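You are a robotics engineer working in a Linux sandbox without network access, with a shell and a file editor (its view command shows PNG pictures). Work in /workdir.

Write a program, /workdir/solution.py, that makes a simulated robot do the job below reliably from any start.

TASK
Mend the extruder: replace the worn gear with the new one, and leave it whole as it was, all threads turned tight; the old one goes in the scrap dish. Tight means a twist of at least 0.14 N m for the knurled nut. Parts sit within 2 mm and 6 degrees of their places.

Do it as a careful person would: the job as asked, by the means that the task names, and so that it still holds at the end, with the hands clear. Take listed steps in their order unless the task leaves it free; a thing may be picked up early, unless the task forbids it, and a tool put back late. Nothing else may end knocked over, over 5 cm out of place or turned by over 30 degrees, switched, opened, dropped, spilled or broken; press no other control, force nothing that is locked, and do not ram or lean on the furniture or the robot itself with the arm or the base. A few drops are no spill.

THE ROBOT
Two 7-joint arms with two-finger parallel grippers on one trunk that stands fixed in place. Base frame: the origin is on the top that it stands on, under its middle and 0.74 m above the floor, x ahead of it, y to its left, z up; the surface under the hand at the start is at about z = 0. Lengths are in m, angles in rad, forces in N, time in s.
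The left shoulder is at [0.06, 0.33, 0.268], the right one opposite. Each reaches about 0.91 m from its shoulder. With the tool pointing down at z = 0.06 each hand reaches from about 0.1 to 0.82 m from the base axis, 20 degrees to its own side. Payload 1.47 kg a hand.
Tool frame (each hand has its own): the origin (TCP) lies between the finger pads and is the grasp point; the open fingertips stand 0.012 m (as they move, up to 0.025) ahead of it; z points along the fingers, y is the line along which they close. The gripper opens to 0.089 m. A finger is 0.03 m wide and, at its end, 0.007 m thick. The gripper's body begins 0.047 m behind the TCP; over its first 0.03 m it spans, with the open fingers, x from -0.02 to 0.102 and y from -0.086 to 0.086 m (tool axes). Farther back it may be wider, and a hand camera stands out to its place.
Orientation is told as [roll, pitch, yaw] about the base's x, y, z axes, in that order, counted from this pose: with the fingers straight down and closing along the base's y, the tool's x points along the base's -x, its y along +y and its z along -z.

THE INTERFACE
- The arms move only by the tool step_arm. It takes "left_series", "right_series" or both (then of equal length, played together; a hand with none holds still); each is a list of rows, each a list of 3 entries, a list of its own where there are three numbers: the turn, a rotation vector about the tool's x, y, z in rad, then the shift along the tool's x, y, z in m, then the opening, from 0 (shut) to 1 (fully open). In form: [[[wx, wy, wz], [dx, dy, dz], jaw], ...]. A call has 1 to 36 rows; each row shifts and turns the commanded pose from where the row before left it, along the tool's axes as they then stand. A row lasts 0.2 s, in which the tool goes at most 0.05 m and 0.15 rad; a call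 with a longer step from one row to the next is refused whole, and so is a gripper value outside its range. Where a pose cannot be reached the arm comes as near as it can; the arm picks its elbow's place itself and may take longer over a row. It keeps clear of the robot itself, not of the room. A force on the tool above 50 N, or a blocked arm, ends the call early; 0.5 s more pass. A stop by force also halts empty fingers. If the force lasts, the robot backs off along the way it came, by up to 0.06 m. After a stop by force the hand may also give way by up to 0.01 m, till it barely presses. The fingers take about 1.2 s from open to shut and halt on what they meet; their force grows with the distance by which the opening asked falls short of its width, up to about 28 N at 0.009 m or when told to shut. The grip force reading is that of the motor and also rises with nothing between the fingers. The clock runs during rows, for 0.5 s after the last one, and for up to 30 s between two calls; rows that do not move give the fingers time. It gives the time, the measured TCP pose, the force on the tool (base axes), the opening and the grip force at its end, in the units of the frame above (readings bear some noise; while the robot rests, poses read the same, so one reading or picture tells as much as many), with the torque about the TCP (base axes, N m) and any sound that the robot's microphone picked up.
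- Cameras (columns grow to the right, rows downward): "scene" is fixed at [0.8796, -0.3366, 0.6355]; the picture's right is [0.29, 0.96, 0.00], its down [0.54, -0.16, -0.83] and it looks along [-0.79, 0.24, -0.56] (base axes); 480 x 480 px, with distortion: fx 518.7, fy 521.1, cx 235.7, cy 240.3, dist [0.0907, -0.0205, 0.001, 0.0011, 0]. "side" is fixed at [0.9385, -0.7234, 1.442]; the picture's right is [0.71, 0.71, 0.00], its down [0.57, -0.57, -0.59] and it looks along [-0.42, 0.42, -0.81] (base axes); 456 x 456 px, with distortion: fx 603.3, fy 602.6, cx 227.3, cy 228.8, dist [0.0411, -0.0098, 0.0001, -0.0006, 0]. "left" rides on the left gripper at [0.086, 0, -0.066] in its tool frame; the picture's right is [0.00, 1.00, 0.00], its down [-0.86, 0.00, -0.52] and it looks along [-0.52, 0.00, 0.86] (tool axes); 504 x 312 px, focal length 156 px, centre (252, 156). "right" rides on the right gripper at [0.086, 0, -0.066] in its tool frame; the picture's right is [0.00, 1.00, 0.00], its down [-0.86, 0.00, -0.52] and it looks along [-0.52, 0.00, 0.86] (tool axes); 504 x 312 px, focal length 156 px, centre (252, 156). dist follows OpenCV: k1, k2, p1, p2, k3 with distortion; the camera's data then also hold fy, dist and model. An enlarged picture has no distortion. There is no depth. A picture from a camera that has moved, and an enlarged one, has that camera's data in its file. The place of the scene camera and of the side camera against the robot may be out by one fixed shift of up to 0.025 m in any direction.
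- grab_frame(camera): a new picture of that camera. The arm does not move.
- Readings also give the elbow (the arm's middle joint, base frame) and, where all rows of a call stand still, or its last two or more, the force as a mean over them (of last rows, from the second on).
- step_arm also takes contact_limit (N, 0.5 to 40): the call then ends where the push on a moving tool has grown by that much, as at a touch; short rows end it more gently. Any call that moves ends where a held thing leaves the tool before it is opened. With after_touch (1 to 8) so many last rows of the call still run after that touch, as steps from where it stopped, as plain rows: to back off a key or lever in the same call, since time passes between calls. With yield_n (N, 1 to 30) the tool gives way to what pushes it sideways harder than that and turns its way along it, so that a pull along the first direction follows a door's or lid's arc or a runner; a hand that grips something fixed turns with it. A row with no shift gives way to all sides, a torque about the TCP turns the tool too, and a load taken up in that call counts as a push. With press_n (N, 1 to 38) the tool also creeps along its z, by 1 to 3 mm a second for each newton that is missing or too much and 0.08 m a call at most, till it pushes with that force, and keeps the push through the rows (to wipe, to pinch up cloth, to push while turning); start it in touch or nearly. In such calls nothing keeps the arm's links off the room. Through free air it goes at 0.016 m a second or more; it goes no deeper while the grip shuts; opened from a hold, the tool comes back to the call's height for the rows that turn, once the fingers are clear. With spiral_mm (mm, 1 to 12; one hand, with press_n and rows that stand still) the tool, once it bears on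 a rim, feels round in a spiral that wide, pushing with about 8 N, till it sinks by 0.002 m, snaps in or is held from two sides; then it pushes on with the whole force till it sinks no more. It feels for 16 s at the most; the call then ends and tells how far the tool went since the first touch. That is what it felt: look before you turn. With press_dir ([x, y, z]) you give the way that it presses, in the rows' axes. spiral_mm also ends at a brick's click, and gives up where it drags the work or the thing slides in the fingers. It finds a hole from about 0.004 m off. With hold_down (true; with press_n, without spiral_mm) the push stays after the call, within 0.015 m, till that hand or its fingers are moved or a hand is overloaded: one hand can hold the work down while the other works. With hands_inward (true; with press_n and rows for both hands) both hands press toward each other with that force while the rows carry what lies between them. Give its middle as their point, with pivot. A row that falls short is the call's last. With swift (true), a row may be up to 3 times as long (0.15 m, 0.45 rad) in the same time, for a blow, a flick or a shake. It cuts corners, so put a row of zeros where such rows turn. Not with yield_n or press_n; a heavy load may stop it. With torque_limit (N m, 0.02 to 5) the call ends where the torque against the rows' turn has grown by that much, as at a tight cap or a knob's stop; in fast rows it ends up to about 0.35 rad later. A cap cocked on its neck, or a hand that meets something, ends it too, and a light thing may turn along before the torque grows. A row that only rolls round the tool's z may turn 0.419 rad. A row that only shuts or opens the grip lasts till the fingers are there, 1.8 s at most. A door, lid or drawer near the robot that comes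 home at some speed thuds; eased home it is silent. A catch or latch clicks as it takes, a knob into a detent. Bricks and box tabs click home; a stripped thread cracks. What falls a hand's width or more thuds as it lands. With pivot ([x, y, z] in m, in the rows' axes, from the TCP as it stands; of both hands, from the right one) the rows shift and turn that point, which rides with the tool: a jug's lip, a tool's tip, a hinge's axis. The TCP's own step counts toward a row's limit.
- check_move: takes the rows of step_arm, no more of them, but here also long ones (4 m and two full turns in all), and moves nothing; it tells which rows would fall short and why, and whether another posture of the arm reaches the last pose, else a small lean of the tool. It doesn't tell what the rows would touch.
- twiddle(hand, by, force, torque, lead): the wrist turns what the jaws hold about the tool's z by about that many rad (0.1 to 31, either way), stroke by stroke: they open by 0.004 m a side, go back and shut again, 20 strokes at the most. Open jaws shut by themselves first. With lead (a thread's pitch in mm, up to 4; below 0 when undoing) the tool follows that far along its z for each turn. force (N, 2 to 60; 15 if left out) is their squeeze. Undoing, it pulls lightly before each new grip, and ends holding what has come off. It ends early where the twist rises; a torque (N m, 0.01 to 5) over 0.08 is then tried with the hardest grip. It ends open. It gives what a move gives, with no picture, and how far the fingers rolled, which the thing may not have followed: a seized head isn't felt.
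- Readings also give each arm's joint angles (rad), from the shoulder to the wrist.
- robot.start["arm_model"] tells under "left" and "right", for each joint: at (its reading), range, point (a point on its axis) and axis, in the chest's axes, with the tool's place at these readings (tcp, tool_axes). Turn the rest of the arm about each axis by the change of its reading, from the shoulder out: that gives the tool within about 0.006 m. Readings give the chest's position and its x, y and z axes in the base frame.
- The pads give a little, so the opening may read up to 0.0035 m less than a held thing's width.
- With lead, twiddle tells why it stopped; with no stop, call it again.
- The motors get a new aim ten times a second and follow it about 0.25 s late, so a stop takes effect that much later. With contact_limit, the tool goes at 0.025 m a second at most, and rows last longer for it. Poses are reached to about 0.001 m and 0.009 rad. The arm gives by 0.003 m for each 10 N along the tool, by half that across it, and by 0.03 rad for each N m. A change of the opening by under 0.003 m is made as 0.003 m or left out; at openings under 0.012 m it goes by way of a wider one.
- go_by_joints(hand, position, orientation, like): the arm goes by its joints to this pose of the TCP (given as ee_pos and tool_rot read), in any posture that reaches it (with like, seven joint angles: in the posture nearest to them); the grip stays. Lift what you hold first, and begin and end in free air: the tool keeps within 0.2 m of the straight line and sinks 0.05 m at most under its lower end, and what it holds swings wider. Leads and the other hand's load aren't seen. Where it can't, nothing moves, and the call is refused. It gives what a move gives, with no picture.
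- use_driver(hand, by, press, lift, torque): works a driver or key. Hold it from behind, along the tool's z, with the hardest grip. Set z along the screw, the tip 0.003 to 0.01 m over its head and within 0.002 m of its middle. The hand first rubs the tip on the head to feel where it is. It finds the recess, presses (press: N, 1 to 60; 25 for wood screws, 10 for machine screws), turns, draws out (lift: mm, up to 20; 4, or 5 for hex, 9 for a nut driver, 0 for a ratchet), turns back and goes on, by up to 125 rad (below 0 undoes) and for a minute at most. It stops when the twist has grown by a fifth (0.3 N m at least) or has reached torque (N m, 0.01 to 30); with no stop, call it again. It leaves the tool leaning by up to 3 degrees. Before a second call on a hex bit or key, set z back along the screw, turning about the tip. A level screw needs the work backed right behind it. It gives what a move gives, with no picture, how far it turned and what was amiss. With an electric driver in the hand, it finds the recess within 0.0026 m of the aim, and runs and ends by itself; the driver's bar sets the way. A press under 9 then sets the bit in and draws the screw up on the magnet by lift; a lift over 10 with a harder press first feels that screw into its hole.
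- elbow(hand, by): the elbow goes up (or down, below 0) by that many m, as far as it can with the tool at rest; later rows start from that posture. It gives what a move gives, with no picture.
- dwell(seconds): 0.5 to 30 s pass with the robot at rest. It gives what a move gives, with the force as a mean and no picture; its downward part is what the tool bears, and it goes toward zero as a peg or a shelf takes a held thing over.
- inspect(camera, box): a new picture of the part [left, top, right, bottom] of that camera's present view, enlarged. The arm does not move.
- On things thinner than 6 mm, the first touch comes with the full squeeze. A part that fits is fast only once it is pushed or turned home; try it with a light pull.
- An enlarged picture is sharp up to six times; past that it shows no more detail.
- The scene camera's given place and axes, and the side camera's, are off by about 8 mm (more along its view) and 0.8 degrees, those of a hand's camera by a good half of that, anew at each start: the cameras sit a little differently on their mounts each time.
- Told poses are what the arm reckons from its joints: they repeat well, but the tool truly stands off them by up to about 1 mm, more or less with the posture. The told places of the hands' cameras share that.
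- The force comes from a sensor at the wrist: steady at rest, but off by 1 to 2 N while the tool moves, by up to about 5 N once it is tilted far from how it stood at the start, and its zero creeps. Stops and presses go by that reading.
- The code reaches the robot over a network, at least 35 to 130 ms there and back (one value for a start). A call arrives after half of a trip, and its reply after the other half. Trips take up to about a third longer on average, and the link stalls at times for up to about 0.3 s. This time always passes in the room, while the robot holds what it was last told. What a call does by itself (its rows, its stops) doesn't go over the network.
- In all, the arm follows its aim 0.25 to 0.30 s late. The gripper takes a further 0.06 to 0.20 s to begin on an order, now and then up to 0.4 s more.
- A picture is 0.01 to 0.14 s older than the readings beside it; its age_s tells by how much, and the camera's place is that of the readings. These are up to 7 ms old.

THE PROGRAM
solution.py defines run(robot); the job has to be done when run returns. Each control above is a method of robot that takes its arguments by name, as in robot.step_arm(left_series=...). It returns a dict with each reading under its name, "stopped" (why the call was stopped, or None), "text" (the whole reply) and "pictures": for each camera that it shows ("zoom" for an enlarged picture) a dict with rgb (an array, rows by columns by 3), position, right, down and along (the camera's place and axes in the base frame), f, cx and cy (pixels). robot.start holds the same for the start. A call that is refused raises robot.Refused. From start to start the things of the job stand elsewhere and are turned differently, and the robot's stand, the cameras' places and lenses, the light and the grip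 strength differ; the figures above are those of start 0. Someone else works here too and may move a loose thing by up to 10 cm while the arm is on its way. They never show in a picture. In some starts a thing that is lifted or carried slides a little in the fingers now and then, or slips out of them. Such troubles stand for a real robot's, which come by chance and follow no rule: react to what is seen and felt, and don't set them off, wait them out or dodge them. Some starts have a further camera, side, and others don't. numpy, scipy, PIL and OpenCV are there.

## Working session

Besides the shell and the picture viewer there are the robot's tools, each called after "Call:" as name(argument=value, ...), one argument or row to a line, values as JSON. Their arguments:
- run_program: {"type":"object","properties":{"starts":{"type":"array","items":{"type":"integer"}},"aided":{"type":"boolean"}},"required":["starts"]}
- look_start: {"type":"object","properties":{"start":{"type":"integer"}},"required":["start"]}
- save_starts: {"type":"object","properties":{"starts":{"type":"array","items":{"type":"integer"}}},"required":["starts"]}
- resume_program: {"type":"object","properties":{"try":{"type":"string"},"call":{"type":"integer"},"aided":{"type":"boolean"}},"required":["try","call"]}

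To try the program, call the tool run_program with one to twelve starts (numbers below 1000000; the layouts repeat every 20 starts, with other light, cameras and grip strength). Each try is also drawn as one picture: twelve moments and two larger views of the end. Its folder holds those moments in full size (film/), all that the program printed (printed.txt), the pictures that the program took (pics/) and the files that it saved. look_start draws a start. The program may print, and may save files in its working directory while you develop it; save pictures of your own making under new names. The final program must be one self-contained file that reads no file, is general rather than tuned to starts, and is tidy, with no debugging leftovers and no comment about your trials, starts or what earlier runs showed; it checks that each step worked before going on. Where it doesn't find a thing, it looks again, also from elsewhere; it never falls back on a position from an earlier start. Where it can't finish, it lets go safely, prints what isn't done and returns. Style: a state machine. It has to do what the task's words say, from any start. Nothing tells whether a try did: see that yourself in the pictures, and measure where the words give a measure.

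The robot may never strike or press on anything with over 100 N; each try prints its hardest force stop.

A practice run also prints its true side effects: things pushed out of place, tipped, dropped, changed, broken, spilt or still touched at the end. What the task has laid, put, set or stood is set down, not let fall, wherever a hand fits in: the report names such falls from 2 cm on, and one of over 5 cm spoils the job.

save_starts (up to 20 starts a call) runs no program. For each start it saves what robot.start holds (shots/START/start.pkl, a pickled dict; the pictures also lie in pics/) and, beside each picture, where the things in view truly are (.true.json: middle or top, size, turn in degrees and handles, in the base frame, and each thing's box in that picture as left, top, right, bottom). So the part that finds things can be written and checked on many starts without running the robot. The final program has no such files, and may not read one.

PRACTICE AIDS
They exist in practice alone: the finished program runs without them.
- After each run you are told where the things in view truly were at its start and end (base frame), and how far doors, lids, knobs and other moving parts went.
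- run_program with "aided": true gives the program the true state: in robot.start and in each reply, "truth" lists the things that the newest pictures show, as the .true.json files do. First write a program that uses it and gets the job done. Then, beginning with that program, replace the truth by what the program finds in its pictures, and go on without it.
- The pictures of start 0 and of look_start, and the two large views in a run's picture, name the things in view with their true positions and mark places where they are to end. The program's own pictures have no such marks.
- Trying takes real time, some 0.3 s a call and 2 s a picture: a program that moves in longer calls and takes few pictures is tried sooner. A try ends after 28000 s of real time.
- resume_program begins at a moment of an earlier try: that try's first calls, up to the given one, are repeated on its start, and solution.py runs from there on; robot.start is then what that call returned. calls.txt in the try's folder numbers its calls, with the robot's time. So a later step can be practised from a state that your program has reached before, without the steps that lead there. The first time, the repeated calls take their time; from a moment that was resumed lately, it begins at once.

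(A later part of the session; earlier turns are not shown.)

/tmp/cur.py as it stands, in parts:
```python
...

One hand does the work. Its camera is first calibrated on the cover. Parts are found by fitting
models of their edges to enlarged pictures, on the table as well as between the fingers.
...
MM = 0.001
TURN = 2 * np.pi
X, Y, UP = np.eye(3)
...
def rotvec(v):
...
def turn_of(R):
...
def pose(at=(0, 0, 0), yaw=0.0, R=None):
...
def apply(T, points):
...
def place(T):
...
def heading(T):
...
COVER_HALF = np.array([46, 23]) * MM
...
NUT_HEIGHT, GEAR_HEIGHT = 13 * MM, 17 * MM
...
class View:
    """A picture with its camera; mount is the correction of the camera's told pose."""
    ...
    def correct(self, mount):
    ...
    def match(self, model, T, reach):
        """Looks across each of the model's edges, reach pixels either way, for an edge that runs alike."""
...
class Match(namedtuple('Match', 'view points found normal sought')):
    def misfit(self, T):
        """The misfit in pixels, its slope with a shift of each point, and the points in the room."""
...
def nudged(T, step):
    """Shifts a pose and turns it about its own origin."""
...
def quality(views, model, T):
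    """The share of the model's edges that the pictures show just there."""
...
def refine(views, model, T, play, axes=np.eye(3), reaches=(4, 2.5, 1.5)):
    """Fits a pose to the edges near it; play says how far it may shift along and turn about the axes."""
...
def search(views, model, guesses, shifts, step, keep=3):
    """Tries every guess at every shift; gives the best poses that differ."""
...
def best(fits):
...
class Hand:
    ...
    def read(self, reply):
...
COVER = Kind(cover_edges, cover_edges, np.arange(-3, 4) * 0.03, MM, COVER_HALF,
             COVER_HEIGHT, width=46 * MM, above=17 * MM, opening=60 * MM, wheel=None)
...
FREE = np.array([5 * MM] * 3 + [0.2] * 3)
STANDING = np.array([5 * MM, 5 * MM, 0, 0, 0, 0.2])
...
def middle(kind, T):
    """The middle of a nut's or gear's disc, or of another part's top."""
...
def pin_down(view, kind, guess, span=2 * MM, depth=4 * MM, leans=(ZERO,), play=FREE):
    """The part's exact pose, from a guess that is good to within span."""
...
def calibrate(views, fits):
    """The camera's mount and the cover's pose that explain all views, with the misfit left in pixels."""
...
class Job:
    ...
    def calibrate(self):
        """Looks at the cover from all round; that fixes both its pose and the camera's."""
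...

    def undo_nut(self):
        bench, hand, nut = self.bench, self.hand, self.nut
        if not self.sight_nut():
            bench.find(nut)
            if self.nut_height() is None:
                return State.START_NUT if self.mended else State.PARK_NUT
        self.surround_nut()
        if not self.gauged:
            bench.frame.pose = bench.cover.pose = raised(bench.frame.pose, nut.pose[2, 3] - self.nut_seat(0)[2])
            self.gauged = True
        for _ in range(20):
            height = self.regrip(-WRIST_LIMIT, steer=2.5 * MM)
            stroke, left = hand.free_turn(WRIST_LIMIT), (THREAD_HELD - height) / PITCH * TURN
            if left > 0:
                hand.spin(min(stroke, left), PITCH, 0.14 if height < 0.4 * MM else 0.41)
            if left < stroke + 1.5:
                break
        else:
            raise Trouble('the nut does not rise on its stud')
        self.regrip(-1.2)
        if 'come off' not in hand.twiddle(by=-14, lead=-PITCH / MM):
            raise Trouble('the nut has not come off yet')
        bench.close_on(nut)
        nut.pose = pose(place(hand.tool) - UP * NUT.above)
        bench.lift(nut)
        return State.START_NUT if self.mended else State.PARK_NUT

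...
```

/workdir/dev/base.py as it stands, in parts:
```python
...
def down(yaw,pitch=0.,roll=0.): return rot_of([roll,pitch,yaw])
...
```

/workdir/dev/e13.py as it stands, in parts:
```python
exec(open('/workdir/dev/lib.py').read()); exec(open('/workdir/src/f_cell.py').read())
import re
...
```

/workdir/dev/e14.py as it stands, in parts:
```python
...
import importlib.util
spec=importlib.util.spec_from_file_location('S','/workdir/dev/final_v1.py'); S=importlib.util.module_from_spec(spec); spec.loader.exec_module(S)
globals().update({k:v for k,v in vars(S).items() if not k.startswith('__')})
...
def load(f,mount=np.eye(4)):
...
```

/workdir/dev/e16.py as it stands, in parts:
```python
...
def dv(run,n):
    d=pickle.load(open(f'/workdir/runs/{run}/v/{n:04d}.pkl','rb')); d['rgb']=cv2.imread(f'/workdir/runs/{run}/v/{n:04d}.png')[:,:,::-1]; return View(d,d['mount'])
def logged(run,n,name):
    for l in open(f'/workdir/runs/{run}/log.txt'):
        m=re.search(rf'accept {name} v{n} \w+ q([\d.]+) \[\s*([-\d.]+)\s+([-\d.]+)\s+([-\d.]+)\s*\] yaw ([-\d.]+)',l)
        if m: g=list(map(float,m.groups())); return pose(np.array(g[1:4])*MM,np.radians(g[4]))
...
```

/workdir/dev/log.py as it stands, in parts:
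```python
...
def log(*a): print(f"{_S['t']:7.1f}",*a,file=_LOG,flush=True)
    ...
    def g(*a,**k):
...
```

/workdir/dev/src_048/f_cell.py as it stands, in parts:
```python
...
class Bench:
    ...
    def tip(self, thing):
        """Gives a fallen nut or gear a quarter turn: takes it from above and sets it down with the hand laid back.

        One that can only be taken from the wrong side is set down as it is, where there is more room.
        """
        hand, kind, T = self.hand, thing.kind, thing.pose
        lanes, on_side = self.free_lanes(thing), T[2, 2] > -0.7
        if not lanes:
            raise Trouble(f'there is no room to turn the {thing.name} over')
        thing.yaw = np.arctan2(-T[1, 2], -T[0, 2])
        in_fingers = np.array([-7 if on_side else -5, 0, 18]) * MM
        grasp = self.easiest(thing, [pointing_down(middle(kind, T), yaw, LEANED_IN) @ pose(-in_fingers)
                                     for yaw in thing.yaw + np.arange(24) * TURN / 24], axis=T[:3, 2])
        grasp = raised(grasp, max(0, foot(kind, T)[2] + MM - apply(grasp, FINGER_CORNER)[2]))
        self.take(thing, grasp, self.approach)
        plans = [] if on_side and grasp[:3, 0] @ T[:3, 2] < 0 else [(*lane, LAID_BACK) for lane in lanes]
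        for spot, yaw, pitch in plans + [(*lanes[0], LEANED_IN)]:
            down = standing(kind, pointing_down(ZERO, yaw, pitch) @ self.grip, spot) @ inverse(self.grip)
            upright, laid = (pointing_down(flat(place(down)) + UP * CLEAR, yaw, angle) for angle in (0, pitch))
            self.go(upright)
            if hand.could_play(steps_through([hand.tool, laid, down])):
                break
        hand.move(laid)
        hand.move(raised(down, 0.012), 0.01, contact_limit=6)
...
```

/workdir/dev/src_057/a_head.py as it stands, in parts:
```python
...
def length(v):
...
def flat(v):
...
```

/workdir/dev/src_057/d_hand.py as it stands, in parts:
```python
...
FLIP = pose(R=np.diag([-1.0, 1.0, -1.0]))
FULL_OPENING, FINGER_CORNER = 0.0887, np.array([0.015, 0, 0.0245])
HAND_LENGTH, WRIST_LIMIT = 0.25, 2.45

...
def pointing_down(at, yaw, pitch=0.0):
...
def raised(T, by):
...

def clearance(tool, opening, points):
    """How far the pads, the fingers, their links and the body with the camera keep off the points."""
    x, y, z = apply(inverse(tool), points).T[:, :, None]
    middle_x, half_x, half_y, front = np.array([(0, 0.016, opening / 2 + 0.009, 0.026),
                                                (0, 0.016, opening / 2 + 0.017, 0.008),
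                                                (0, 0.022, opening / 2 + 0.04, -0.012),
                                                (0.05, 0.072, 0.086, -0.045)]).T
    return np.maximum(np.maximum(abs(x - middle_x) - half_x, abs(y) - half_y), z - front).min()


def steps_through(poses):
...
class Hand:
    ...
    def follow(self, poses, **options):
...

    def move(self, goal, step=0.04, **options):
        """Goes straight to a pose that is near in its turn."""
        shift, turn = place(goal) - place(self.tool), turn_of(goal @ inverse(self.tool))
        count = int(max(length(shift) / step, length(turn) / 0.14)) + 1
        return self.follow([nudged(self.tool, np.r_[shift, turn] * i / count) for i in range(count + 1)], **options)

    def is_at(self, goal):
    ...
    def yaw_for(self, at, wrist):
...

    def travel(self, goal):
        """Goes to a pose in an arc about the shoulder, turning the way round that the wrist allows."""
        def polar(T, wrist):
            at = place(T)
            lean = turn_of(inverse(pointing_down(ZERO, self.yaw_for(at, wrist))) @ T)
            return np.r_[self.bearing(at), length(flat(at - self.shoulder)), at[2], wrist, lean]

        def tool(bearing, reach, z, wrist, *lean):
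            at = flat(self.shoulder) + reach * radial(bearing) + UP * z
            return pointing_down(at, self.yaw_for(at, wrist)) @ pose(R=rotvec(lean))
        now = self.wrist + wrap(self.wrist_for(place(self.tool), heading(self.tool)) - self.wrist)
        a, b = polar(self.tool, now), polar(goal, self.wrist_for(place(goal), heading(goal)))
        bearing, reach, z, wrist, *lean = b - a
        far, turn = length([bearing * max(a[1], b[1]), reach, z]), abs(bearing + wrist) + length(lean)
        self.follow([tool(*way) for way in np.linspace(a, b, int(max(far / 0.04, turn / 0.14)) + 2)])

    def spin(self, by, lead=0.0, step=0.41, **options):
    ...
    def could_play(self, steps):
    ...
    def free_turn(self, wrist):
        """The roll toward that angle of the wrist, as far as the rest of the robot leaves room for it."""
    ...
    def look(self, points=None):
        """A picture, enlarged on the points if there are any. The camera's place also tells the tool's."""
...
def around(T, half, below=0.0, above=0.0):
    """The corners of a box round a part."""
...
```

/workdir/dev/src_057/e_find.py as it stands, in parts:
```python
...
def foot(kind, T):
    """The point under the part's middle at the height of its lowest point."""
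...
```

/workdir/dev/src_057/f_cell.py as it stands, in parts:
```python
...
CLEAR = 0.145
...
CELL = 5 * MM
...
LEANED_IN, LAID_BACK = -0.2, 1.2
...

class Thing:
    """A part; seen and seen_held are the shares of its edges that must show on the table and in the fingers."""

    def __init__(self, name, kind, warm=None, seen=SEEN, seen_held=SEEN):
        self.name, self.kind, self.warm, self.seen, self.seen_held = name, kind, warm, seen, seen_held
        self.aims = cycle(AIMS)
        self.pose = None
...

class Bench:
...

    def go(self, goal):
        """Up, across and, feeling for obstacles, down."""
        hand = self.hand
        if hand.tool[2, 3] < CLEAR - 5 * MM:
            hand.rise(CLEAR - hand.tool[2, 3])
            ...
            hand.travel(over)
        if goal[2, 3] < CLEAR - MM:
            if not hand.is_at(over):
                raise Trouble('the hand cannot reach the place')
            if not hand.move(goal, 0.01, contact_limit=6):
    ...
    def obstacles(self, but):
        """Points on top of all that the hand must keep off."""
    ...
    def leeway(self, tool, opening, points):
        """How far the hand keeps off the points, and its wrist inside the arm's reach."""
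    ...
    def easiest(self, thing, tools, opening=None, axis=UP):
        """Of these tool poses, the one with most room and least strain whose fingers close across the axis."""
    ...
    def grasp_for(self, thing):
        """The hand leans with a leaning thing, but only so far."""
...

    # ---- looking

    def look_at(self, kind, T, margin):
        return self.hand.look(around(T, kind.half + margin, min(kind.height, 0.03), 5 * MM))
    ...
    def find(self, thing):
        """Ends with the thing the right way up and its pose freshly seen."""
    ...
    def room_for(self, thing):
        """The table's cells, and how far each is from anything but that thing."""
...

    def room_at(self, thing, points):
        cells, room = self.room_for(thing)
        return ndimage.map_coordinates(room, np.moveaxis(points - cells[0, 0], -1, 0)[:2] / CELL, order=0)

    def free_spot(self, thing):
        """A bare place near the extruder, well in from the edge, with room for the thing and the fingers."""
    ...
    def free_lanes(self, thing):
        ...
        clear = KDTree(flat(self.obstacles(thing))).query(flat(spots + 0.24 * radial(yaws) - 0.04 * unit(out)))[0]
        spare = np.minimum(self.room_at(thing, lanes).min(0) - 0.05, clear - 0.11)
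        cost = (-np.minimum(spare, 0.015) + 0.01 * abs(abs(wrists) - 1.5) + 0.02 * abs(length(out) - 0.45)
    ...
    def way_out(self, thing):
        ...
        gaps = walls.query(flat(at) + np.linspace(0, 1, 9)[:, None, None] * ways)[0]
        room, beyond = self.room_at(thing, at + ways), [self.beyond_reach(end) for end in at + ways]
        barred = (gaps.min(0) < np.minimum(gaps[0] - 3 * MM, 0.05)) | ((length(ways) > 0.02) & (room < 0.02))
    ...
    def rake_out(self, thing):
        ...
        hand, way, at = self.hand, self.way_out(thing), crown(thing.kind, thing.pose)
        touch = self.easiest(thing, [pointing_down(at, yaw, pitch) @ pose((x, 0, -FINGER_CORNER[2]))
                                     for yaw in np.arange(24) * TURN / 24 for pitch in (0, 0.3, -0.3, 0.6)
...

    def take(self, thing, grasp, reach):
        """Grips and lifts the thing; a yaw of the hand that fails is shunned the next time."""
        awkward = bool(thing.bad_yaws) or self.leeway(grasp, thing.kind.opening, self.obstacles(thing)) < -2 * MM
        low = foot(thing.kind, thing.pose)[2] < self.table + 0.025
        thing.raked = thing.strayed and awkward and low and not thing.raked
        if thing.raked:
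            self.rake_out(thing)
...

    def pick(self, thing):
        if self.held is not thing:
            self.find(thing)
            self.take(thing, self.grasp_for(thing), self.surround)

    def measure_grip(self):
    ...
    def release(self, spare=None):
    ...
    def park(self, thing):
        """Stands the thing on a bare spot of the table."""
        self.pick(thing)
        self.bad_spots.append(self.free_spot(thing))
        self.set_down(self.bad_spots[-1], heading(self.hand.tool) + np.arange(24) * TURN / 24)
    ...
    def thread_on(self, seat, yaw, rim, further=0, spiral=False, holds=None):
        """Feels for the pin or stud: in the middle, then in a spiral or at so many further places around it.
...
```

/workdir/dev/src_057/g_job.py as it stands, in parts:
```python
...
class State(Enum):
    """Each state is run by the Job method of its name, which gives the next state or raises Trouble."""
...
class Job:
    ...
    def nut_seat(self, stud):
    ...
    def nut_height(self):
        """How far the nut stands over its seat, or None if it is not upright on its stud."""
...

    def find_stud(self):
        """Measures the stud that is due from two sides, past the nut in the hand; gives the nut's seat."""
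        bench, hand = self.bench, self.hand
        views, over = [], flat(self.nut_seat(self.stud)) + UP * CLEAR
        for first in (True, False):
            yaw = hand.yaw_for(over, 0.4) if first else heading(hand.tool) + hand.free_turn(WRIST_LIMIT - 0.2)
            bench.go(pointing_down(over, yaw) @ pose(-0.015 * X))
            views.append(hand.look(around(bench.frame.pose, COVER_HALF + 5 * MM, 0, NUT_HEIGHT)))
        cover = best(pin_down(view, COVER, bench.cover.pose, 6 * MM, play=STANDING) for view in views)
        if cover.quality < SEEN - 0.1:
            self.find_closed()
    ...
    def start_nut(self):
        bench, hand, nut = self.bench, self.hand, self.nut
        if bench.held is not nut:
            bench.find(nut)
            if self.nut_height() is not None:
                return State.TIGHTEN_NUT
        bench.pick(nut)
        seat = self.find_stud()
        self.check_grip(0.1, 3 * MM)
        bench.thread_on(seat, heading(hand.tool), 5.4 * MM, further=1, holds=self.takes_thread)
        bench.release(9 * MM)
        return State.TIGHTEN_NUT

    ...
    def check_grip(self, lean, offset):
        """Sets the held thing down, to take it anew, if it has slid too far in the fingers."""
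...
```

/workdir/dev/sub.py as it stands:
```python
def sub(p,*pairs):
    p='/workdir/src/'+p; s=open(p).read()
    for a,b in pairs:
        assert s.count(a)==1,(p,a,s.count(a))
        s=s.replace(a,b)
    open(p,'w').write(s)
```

View /tmp/m1.png

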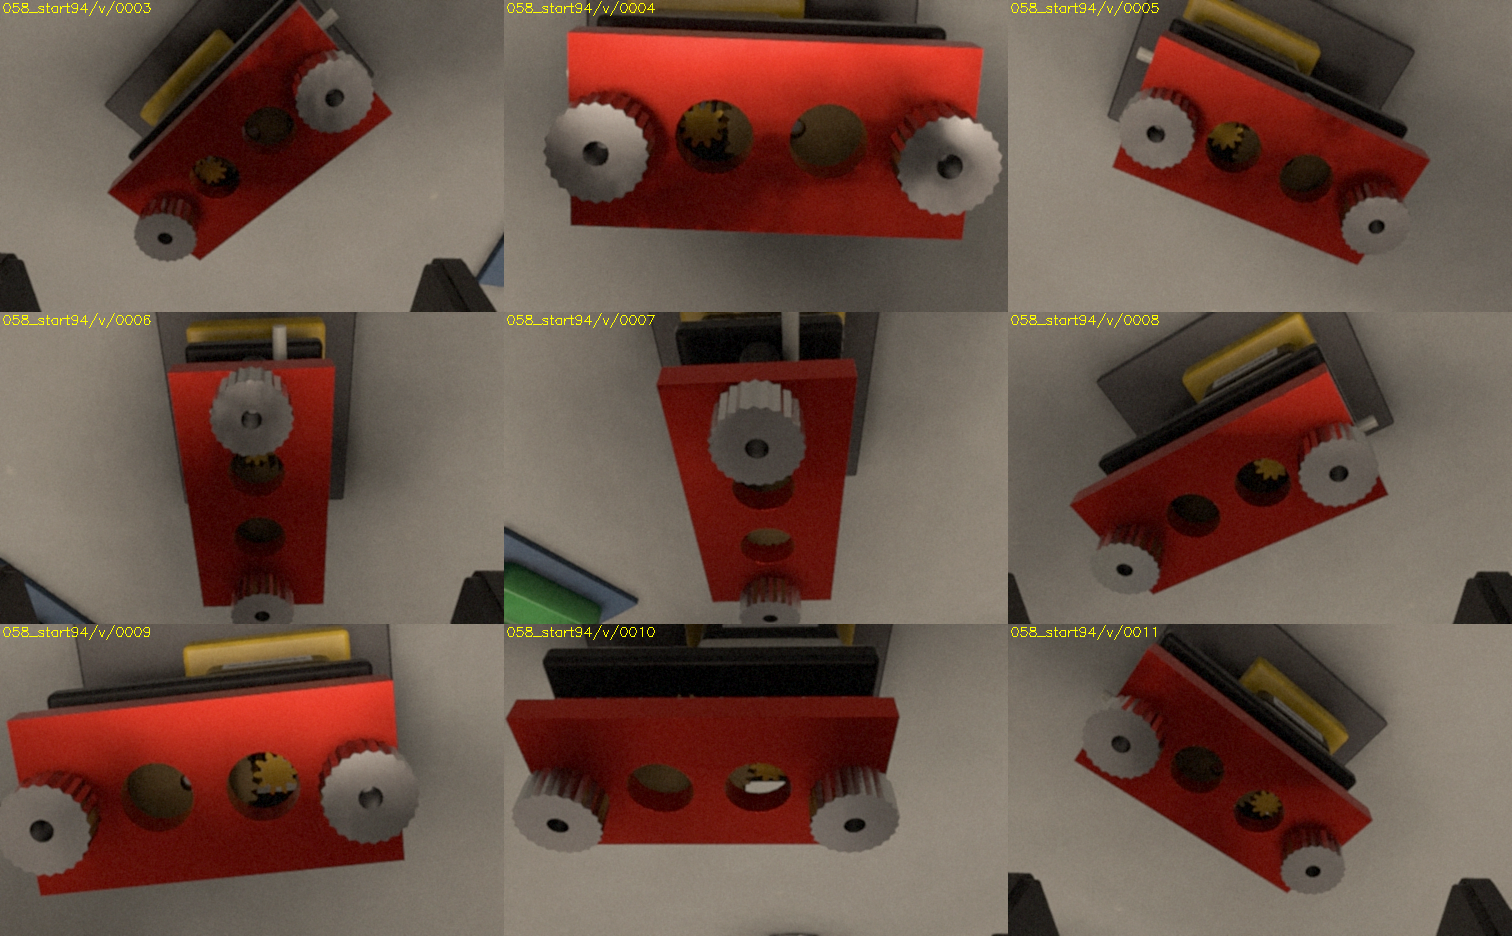

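```bash
cd /workdir; cat > /tmp/t.py <<'E'
exec(open('/tmp/cur.py').read())
import pickle,time,re,glob,sys
np.set_printoptions(precision=2,suppress=True,linewidth=200)
def dv(run,n):
    d=pickle.load(open(f'/workdir/runs/{run}/v/{n:04d}.pkl','rb')); d['rgb']=cv2.imread(f'/workdir/runs/{run}/v/{n:04d}.png')[:,:,::-1]; return View(d,d['mount'])
def sets(run):
    cur=[]
    for l in open(f'/workdir/runs/{run}/log.txt'):
        m=re.search(r'detect COVER v(\d+) q([\d.]+) \[\s*([-\d.]+)\s+([-\d.]+)\s+([-\d.]+)\s*\] yaw ([-\d.]+) tilt \[\s*([-\d.]+)\s+([-\d.]+)',l)
        if m: cur.append(list(map(float,m.groups())))
        if 'calibrated' in l: yield cur[-9:]; cur=[]
        if 'undo_nut' in l: return
def per(views,T):
    return np.array([quality([v],cover_edges,T) for v in views])
for run in sys.argv[1:]:
  for S in sets(run):
    V=[dv(run,int(s[0])) for s in S]
    F=[refine([v],cover_edges,pose(np.array(s[2:5])*MM,R=rotvec((-np.radians(s[7]),np.radians(s[6]),0))@rotvec(UP*np.radians(s[5]))),FREE) for v,s in zip(V,S)]
    M=[view.match(cover_edges, fit.pose, 1.5) for view, fit in zip(V, F)]
    m,T,e=calibrate(V,F); 
    for v in V: v.correct(m)
    print(run,place(m)*1000,turn_of(m)*1000,place(T)*1000,round(np.degrees(heading(T)),2),'\n   mis',np.array([np.median(abs(x.misfit(T)[0])) for x in M]),'q',per(V,T))
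    F2=[refine([v],cover_edges,T,FREE,reaches=(6,4,2.5,1.5)) for v in V]
    print('   off',[tuple(np.round((place(f.pose)-place(T))*1000,1)) for f in F2].__repr__().replace('np.float64',''))
E
python3 /tmp/t.py 058_start94 053_start78 058_start97 058_start96 058_start99
```

```text
058_start94 [ 3.52  3.15 14.09] [ 5.29  2.35 -6.99] [ 290.15 -167.28   81.12] 117.77 
   mis [0.45 0.62 0.31 0.42 1.03 3.28 0.57 0.65 0.54] q [0.59 0.57 0.77 0.65 0.4  0.26 0.66 0.48 0.58]
   off [((0.1), (-0.1), (0.6)), ((-0.2), (-0.2), (0.5)), ((-0.1), (-0.3), (0.9)), ((0.0), (-0.3), (0.7)), ((-0.7), (1.5), (-0.8)), ((1.8), (0.5), (1.2)), ((0.1), (-0.0), (0.7)), ((0.6), (0.4), (0.5)), ((0.3), (-0.1), (0.7))]
058_start94 [ 3.73  1.18 13.85] [ -8.99   3.13 -23.43] [ 290.06 -167.44   82.14] 118.73 
   mis [0.64 0.43 0.44 0.6  0.82 0.63 0.54 0.92 0.5 ] q [0.58 0.82 0.75 0.57 0.45 0.59 0.66 0.38 0.6 ]
   off [((0.3), (-0.3), (0.3)), ((-0.1), (0.0), (0.2)), ((-0.0), (-0.2), (0.0)), ((0.3), (-0.3), (1.0)), ((-0.6), (1.0), (-1.3)), ((0.2), (-0.5), (0.6)), ((0.2), (0.3), (0.5)), ((-0.0), (0.2), (-0.3)), ((0.0), (-0.7), (-0.2))]
053_start78 [-2.63 -2.74 -6.11] [0.11 1.48 3.85] [ 349.66 -212.56   82.92] 85.71 
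   mis [0.28 1.19 0.16 0.21 0.3  0.6  0.32 0.41 0.29] q [0.72 0.75 0.85 0.83 0.68 0.69 0.79 0.75 0.84]
   off [((0.0), (0.2), (0.1)), ((0.6), (-0.3), (0.9)), ((0.1), (-0.2), (0.3)), ((0.1), (0.1), (0.2)), ((-0.0), (-0.2), (-0.0)), ((0.2), (-0.2), (0.1)), ((0.0), (0.1), (0.4)), ((-0.2), (0.2), (0.3)), ((-0.2), (0.1), (0.3))]
058_start97 [ 3.34  2.38 -7.44] [-1.35 -6.01 -0.66] [ 230.76 -140.31   84.42] 48.21 
   mis [0.29 0.62 0.47 1.12 0.6  0.17 0.57 0.43 1.17] q [0.66 0.61 0.64 0.32 0.51 0.7  0.55 0.7  0.38]
   off [((-0.1), (0.0), (0.5)), ((0.2), (0.2), (0.6)), ((-0.2), (-0.1), (0.9)), ((0.5), (-0.8), (0.8)), ((-0.5), (-0.3), (0.1)), ((0.2), (-0.0), (0.5)), ((-0.2), (-0.4), (-0.2)), ((0.6), (0.3), (0.8)), ((-0.1), (0.3), (-0.8))]
058_start96 [ 2.65 -1.82 -4.39] [-15.73  -9.53   5.22] [ 236.42 -139.83   82.56] 87.98 
   mis [0.51 0.24 0.32 0.59 0.42 1.04 0.53 0.55 0.48] q [0.82 0.74 0.78 0.58 0.84 0.35 0.73 0.65 0.65]
   off [((0.0), (-0.0), (-0.1)), ((-0.1), (-0.1), (0.6)), ((-1.6), (-0.2), (1.1)), ((1.1), (-0.5), (1.4)), ((0.0), (-0.4), (0.5)), ((-0.2), (-0.0), (0.3)), ((0.3), (0.0), (0.6)), ((0.2), (0.1), (0.1)), ((0.8), (0.3), (0.5))]
058_start99 [-5.1   8.37  3.96] [6.04 2.85 3.72] [207.67  30.02  83.68] 28.81 
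   mis [0.17 0.18 0.27 0.14 0.18 0.23 0.14 0.17 0.23] q [0.88 0.81 0.91 0.86 0.92 0.8  0.92 0.88 0.87]
   off [((0.0), (0.0), (0.0)), ((0.2), (0.1), (0.2)), ((0.0), (0.1), (0.2)), ((-0.1), (0.0), (0.1)), ((0.1), (0.0), (0.0)), ((-0.2), (-0.1), (0.1)), ((0.1), (0.1), (-0.0)), ((-0.0), (-0.1), (-0.1)), ((0.0), (0.1), (-0.2))]
```

```bash
cd /workdir; rm -rf dev/src_058; cp -r src dev/src_058; cat > /tmp/s.py <<'E'
import sys; sys.path.insert(0,'/workdir/dev')
from sub import sub
sub('d_hand.py',
("""def clearance(tool""","""def at_height(T, z):
    return raised(T, z - T[2, 3])


def clearance(tool"""),
("""    def travel(self, goal):
        \"\"\"Goes to a pose in an arc about the shoulder, turning the way round that the wrist allows.\"\"\"
""","""    def way_to(self, goal, step):
        \"\"\"Poses on an arc about the shoulder, turning the way round that the wrist allows.\"\"\"
"""),
("""        self.follow([tool(*way) for way in np.linspace(a, b, int(max(far / 0.04, turn / 0.14)) + 2)])
""","""        return [tool(*way) for way in np.linspace(a, b, int(max(far / step, turn / 0.14)) + 2)]

    def travel(self, goal):
        self.follow(self.way_to(goal, 0.04))
"""),
("FULL_OPENING, FINGER_CORNER = 0.0887, np.array([0.015, 0, 0.0245])\nHAND_LENGTH, WRIST_LIMIT = 0.25, 2.45",
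 "FULL_OPENING, FINGERTIP, HAND_LENGTH, WRIST_LIMIT = 0.0887, 0.0245, 0.25, 2.45\nFINGER_CORNERS = np.array([(-0.015, 0, FINGERTIP), (0.015, 0, FINGERTIP)])"))
sub('f_cell.py',
("""class Thing:
""","""def look_up(cells, values, points):
    return ndimage.map_coordinates(values, np.moveaxis(points - cells[0, 0], -1, 0)[:2] / CELL, order=0)


class Thing:
"""),
("""    def go(self, goal):
        \"\"\"Up, across and, feeling for obstacles, down.\"\"\"
        hand = self.hand
        if hand.tool""","""    def fly(self, goal):
        \"\"\"Goes over the goal at a height that clears everything; gives the pose that it is meant to end in.\"\"\"
        hand = self.hand
        if hand.tool"""),
("""        if goal[2, 3] < CLEAR - MM:
            if not hand.is_at(over):
""","""        return over

    def carry(self, goal):
        \"\"\"Like fly, but no higher than the held thing has to be, so that it cannot fall far.\"\"\"
        hand, kind, points = self.hand, self.held.kind, self.obstacles(self.held)

        def passes(tool):
            at = foot(kind, tool @ self.grip)
            gap = np.maximum(length(flat(points - at)) - length(kind.half), at[2] - points[:, 2]).min()
            return min(gap, at[2] - self.table - 0.02, clearance(tool, hand.width, points)) > 0.012
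        way, levels = hand.way_to(goal, 0.015), np.arange(min(hand.tool[2, 3], goal[2, 3]), CLEAR, 5 * MM)
        places = np.array([place(T) for T in way])
        known = (look_up(*self.room, places) > 0) | (length(flat(places - place(self.frame.pose))) < 0.115)
        needed = [next((z for z in levels if sure and passes(at_height(T, z))), CLEAR) for T, sure in zip(way, known)]
        needed[-1] = max(needed[-1], goal[2, 3])
        way, needed = [hand.tool] * 4 + way, [hand.tool[2, 3]] * 4 + [*ndimage.maximum_filter1d(needed, 3)]
        rows = np.arange(len(way))
        way = [at_height(T, z) for T, z in zip(way, (needed - 0.03 * abs(rows[:, None] - rows)).max(1))]
        if not hand.could_play(steps_through([*way[:-1:len(way) // 30 + 1], way[-1]])):
            return self.fly(goal)
        hand.follow(way)
        return way[-1] if hand.is_at(way[-1]) else self.fly(goal)

    def go(self, goal):
        \"\"\"Up, across and, feeling for obstacles, down.\"\"\"
        hand = self.hand
        over = self.fly(goal) if self.held is None or self.room is None else self.carry(goal)
        if goal[2, 3] < over[2, 3] - MM:
            if not hand.is_at(over):
"""),
("""    def room_at(self, thing, points):
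        cells, room = self.room_for(thing)
        return ndimage.map_coordinates(room, np.moveaxis(points - cells[0, 0], -1, 0)[:2] / CELL, order=0)

""",""),
("self.room_at(thing, lanes).min(0)","look_up(cells, room, lanes).min(0)"),
("room, beyond = self.room_at(thing, at + ways), [","room, beyond = look_up(*self.room_for(thing), at + ways), ["),
("pose((x, 0, -FINGER_CORNER[2]))","pose((x, 0, -FINGERTIP))"),
("""    def pick(self, thing):
        if self.held is not thing:
            self.find(thing)
            self.take(thing, self.grasp_for(thing), self.surround)
""","""    def pick(self, thing, unless=lambda: False):
        \"\"\"Takes the thing up, unless it turns out that it can stay; tells whether it is in hand.\"\"\"
        if self.held is not thing:
            self.find(thing)
            if not unless():
                self.take(thing, self.grasp_for(thing), self.surround)
        return self.held is thing
"""),
("""        \"\"\"Stands the thing on a bare spot of the table.\"\"\"
        self.pick(thing)
""","""        \"\"\"Stands the thing on a bare spot of the table, if it does not stand on the table yet.\"\"\"
        if not self.pick(thing, unless=lambda: thing.pose[2, 3] < self.table + thing.kind.height + 4 * MM):
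            return
"""))
E
python3 /tmp/s.py; grep -n 'def tip' -A38 src/f_cell.py
```

```text
471:    def tip(self, thing):
472-        """Gives a fallen nut or gear a quarter turn: takes it from above and sets it down with the hand laid back.
473-
474-        One that can only be taken from the wrong side is set down as it is, in another place.
475-        """
476-        hand, kind, T = self.hand, thing.kind, thing.pose
477-        on_side, thing.yaw = T[2, 2] > -0.7, np.arctan2(-T[1, 2], -T[0, 2])
478-        in_fingers = np.array([-7 if on_side else -5, 0, 18]) * MM
479-        grasp = self.easiest(thing, [pointing_down(middle(kind, T), yaw, LEANED_IN) @ pose(-in_fingers)
480-                                     for yaw in thing.yaw + np.arange(24) * TURN / 24], axis=T[:3, 2])
481-        grasp = raised(grasp, max(0, foot(kind, T)[2] + MM - apply(grasp, FINGER_CORNER)[2]))
482-        wrong_side = on_side and grasp[:3, 0] @ T[:3, 2] < 0
483-        if wrong_side:
484-            self.bad_spots.append(foot(kind, T))
485-        lanes = self.free_lanes(thing)
486-        if not lanes:
487-            raise Trouble(f'there is no room to turn the {thing.name} over')
488-        self.take(thing, grasp, self.approach)
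489-        plans = [] if wrong_side else [(*lane, LAID_BACK) for lane in lanes]
490-        for spot, yaw, pitch in plans + [(*lanes[0], LEANED_IN)]:
491-            down = standing(kind, pointing_down(ZERO, yaw, pitch) @ self.grip, spot) @ inverse(self.grip)
492-            upright, laid = (pointing_down(flat(place(down)) + UP * CLEAR, yaw, angle) for angle in (0, pitch))
493-            self.go(upright)
494-            if hand.could_play(steps_through([hand.tool, laid, down])):
495-                break
496-        hand.move(laid)
497-        hand.move(raised(down, 0.012), 0.01, contact_limit=6)
498-        hand.move(raised(down, -2 * MM), 2 * MM, contact_limit=3)
499-        self.release(6 * MM)
500-        hand.rise(0.03, 5 * MM)
501-        hand.move(laid)
502-        hand.move(upright)
503-        thing.pose = standing(kind, thing.pose if abs(thing.pose[2, 2]) < 0.7 else pose(), spot)
504-
505-    def aim(self, at, yaw):
506-        """Brings the middle of the held thing's top to that place, as the camera sees it."""
507-        for _ in range(3):
508-            self.hand.ease_to(self.tool_for(at, yaw))
509-            self.measure_grip()
```

```bash
cd /workdir; cat > /tmp/s.py <<'E'
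import sys; sys.path.insert(0,'/workdir/dev')
from sub import sub
sub('d_hand.py',
("""    def move(self, goal, step=0.04, **options):
        \"\"\"Goes straight to a pose that is near in its turn.\"\"\"
""","""    def line_to(self, goal, step):
        \"\"\"Poses on the straight way to one that is near in its turn.\"\"\"
"""),
("""        return self.follow([nudged(self.tool, np.r_[shift, turn] * i / count) for i in range(count + 1)], **options)
""","""        return [nudged(self.tool, np.r_[shift, turn] * i / count) for i in range(count + 1)]

    def move(self, goal, step=0.04, **options):
        return self.follow(self.line_to(goal, step), **options)
"""),
("def way_to(self, goal, step):","def arc_to(self, goal, step):"),("self.way_to(goal, 0.04)","self.arc_to(goal, 0.04)"))
sub('f_cell.py',
("hand.way_to(goal, 0.015)","hand.arc_to(goal, 0.015)"),
("""        needed[-1] = max(needed[-1], goal[2, 3])
        way, needed = [hand.tool] * 4 + way, [hand.tool[2, 3]] * 4 + [*ndimage.maximum_filter1d(needed, 3)]
        rows = np.arange(len(way))
        way = [at_height(T, z) for T, z in zip(way, (needed - 0.03 * abs(rows[:, None] - rows)).max(1))]
""","""        needed, rows = ndimage.maximum_filter1d(needed, 3), np.arange(len(way))
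        needed[[0, -1]] = np.maximum(needed, places[:, 2])[[0, -1]]
        way = [at_height(T, z) for T, z in zip(way, (needed - 0.03 * abs(rows[:, None] - rows)).max(1))]
        way = hand.line_to(way[0], 0.03) + way[1:]
"""),
("""    def take(self, thing, grasp, reach):
        \"\"\"Grips and lifts the thing; a yaw of the hand that fails is shunned the next time.\"\"\"
        awkward = bool(thing.bad_yaws) or self.leeway(grasp, thing.kind.opening, self.obstacles(thing)) < -2 * MM
        low = foot(thing.kind, thing.pose)[2] < self.table + 0.025
        thing.raked = thing.strayed and awkward and low and not thing.raked
""","""    def is_awkward(self, thing, grasp):
        return bool(thing.bad_yaws) or self.leeway(grasp, thing.kind.opening, self.obstacles(thing)) < -2 * MM

    def take(self, thing, grasp, reach):
        \"\"\"Grips and lifts the thing; a yaw of the hand that fails is shunned the next time.\"\"\"
        low = foot(thing.kind, thing.pose)[2] < self.table + 0.025
        thing.raked = thing.strayed and low and not thing.raked and self.is_awkward(thing, grasp)
"""),
("""    # ---- looking

""","""    def grasp_for_fallen(self, thing, pitches):
        \"\"\"The fingers close across the disc and end just over whatever it lies on.\"\"\"
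        kind, T = thing.kind, thing.pose
        in_fingers = np.array([-7 if T[2, 2] > -0.7 else -5, 0, 18]) * MM
        grasps = [pointing_down(middle(kind, T), yaw, pitch) @ pose(-in_fingers)
                  for yaw in thing.yaw + np.arange(24) * TURN / 24 for pitch in pitches]
        grasp = self.easiest(thing, grasps, axis=T[:3, 2])
        return raised(grasp, max(0, foot(kind, T)[2] + MM - apply(grasp, FINGER_CORNERS)[:, 2].min()))

    # ---- looking

"""),
("""        One that can only be taken from the wrong side is set down as it is, in another place.
""","""        One that cannot be taken in the way that this needs is set down as it is, in a roomier place.
"""),
("""        on_side, thing.yaw = T[2, 2] > -0.7, np.arctan2(-T[1, 2], -T[0, 2])
        in_fingers = np.array([-7 if on_side else -5, 0, 18]) * MM
        grasp = self.easiest(thing, [pointing_down(middle(kind, T), yaw, LEANED_IN) @ pose(-in_fingers)
                                     for yaw in thing.yaw + np.arange(24) * TURN / 24], axis=T[:3, 2])
        grasp = raised(grasp, max(0, foot(kind, T)[2] + MM - apply(grasp, FINGER_CORNER)[2]))
        wrong_side = on_side and grasp[:3, 0] @ T[:3, 2] < 0
        if wrong_side:
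            self.bad_spots.append(foot(kind, T))
""","""        thing.yaw = np.arctan2(-T[1, 2], -T[0, 2])
        grasp = self.grasp_for_fallen(thing, [LEANED_IN])
        turnable = (T[2, 2] < -0.7 or grasp[:3, 0] @ T[:3, 2] > 0) and not self.is_awkward(thing, grasp)
        if not turnable:
            grasp = self.grasp_for_fallen(thing, (LEANED_IN, 0, 0.3, 0.6))
            self.bad_spots.append(foot(kind, T))
"""),
("""        plans = [] if wrong_side else [(*lane, LAID_BACK) for lane in lanes]
        for spot, yaw, pitch in plans + [(*lanes[0], LEANED_IN)]:
""","""        plans = [(*lane, LAID_BACK) for lane in lanes if turnable]
        for spot, yaw, pitch in plans + [(*lanes[0], np.arcsin(grasp[2, 0]))]:
"""),
("flat(place(down)) + UP * CLEAR, yaw, angle)","flat(place(down)) + UP * 0.08, yaw, angle)"))
sub('g_job.py',
("""    def find_stud(self):
        \"\"\"Measures the stud that is due from two sides, past the nut in the hand; gives the nut's seat.\"\"\"
        bench, hand = self.bench, self.hand
        views, over = [], flat(self.nut_seat(self.stud)) + UP * CLEAR
        for first in (True, False):
            yaw = hand.yaw_for(over, 0.4) if first else heading(hand.tool) + hand.free_turn(WRIST_LIMIT - 0.2)
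            bench.go(pointing_down(over, yaw) @ pose(-0.015 * X))
            views.append(hand.look(around(bench.frame.pose, COVER_HALF + 5 * MM, 0, NUT_HEIGHT)))
        cover = best(pin_down(view, COVER, bench.cover.pose, 6 * MM, play=STANDING) for view in views)
""","""    def look_at_stud(self, yaw):
        \"\"\"A picture of the cover that shows the stud that is due, even past a nut in the hand.\"\"\"
        self.bench.go(pointing_down(flat(self.nut_seat(self.stud)) + UP * CLEAR, yaw) @ pose(-0.015 * X))
        return self.hand.look(around(self.bench.frame.pose, COVER_HALF + 5 * MM, 0, NUT_HEIGHT))

    def find_stud(self, views):
        \"\"\"Measures the stud from two sides, the newer view last; gives the nut's seat.\"\"\"
        bench = self.bench
        cover = pin_down(views[-1], COVER, bench.cover.pose, 6 * MM, play=STANDING)
"""),
("""        if bench.held is not nut:
            bench.find(nut)
            if self.nut_height() is not None:
                return State.TIGHTEN_NUT
        bench.pick(nut)
        seat = self.find_stud()
        self.check_grip(0.1, 3 * MM)
        bench.thread_on(seat, heading(hand.tool), 5.4 * MM, further=1, holds=self.takes_thread)
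        bench.release(9 * MM)
""","""        first = self.look_at_stud(hand.yaw_for(self.nut_seat(self.stud), 0.4))
        yaw = heading(hand.tool) + hand.free_turn(WRIST_LIMIT - 0.2)
        if bench.pick(nut, unless=lambda: self.nut_height() is not None):
            seat = self.find_stud([first, self.look_at_stud(yaw)])
            self.check_grip(0.1, 5 * MM)
            bench.thread_on(seat, yaw, 5.4 * MM, further=1, holds=self.takes_thread)
            bench.release(9 * MM)
"""))
E
python3 /tmp/s.py; awk 'length>120' src/*.py
cat > /tmp/t.py <<'E'
exec(open('/tmp/cur.py').read())
import pickle,time,re,glob,sys
np.set_printoptions(precision=2,suppress=True,linewidth=200)
def dv(run,n):
    d=pickle.load(open(f'/workdir/runs/{run}/v/{n:04d}.pkl','rb')); d['rgb']=cv2.imread(f'/workdir/runs/{run}/v/{n:04d}.png')[:,:,::-1]; return View(d,d['mount'])
for lf in sorted(glob.glob('/workdir/runs/05[38]_start*/log.txt')):
    run=lf.split('/')[-2]; L=open(lf).read().split('\n'); T=None; out=[]
    for i,l in enumerate(L):
        m=re.search(r'accept cover v(\d+) True q([\d.]+) \[\s*([-\d.]+)\s+([-\d.]+)\s+([-\d.]+)\s*\] yaw ([-\d.]+)',l)
        if m: g=list(map(float,m.groups())); T=pose(np.array(g[2:5])*MM,np.radians(g[5]))
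        if ' stud [' in l:
            n=int(re.search(r'grip nut v(\d+)',L[i+1]).group(1))
            F=[pin_down(dv(run,k),COVER,T,6*MM,play=STANDING) for k in (n-2,n-1)]
            out.append(f'{F[0].quality:.2f} {F[1].quality:.2f} d{length(place(F[0].pose)-place(F[1].pose))*1000:.1f}')
    print(run,out)
E
python3 /tmp/t.py
```

```text
053_start78 ['0.98 0.94 d0.9', '0.77 0.91 d0.1']
053_start79 ['0.95 0.72 d0.3', '0.90 0.91 d0.3']
053_start80 ['0.69 1.00 d0.4', '0.84 0.80 d0.1']
053_start81 ['0.86 0.98 d1.1', '0.90 0.64 d0.8']
053_start82 ['0.71 0.98 d0.4', '0.93 0.89 d0.2']
053_start83 ['0.99 0.98 d0.5', '0.86 0.81 d0.2']
053_start84 ['0.73 0.80 d0.5', '0.80 0.41 d1.0']
053_start85 ['0.98 0.85 d0.2', '0.89 0.79 d0.3']
053_start86 []
053_start87 ['0.93 0.95 d0.1', '0.77 0.88 d0.2']
053_start88 ['0.66 0.63 d2.5', '0.51 0.49 d0.4']
053_start90 ['0.94 0.90 d0.5', '0.71 0.94 d0.3']
058_start100 ['0.53 0.79 d0.4', '0.69 0.79 d0.8']
058_start106 []
058_start89 ['0.97 0.99 d0.3', '0.81 0.90 d0.3']
058_start91 ['0.96 0.98 d0.4', '0.75 0.89 d0.4']
058_start92 ['0.92 0.96 d0.6', '0.65 0.87 d0.2']
058_start93 ['0.58 0.94 d0.5', '0.90 0.86 d0.6']
058_start94 ['0.53 0.70 d1.3', '0.73 0.82 d0.2']
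058_start95 ['0.98 0.93 d0.3', '0.83 0.89 d0.4']
058_start96 ['0.67 0.81 d0.3', '0.84 0.63 d0.6']
058_start97 ['0.76 0.91 d0.8', '0.87 0.58 d0.2']
058_start98 ['0.93 0.88 d0.5']
058_start99 ['0.98 0.71 d0.0', '0.89 0.93 d0.3']
```

```bash
cd /workdir && ls && ls src dev && wc -l src/*.py && cat dev/build.sh
```

```text
dev
pics
runs
shots
solution.py
src
start0
dev:
base.py
build.sh
cal0.pkl
dbg.py
dishdrift.py
dishtrack.py
drift.py
e1.py
e10.py
e11.py
e12.py
e13.py
e14.py
e15.py
e16.py
e17.py
e18.py
e19.py
e2.py
e20.py
e21.py
e3.py
e4.py
e5.py
e6.py
e7.py
e8.py
e9.py
falls.py
final_v1.py
kin.py
lg
lib.py
log.py
m.png
m2.png
mont.py
scenes.png
sh
src_043
src_048
src_057
src_058
src_before_flip
src_before_reach
sub.py
sum.py
t1.py
t10.py
t11.py
t12.py
t13.py
t14.py
t15.py
t16.py
t17.py
t18.py
t2.py
t3.py
t4.py
t5.py
t6.py
t7.py
t8.py
t9.py
tr
truth.py
unused.py
vis.py
walls.pkl
x_80.py
x_a.py
x_cap.py
x_creep.py
x_d.py
x_drop.py
x_el.py
x_flip.py
x_look.py
x_pull.py
x_rake.py
x_res.py
x_tw.py

src:
a_head.py
b_shapes.py
c_vision.py
d_hand.py
e_find.py
f_cell.py
g_job.py
   92 src/a_head.py
  127 src/b_shapes.py
  153 src/c_vision.py
  188 src/d_hand.py
  167 src/e_find.py
  564 src/f_cell.py
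  396 src/g_job.py
 1687 total
#!/bin/sh
# build.sh [final]
cd /workdir
if [ "$1" = final ]; then cat src/[a-g]_*.py > solution.py; else cat src/[a-g]_*.py dev/log.py $1 > solution.py; fi
python3 -c "import ast;ast.parse(open('solution.py').read())" && wc -l solution.py
```

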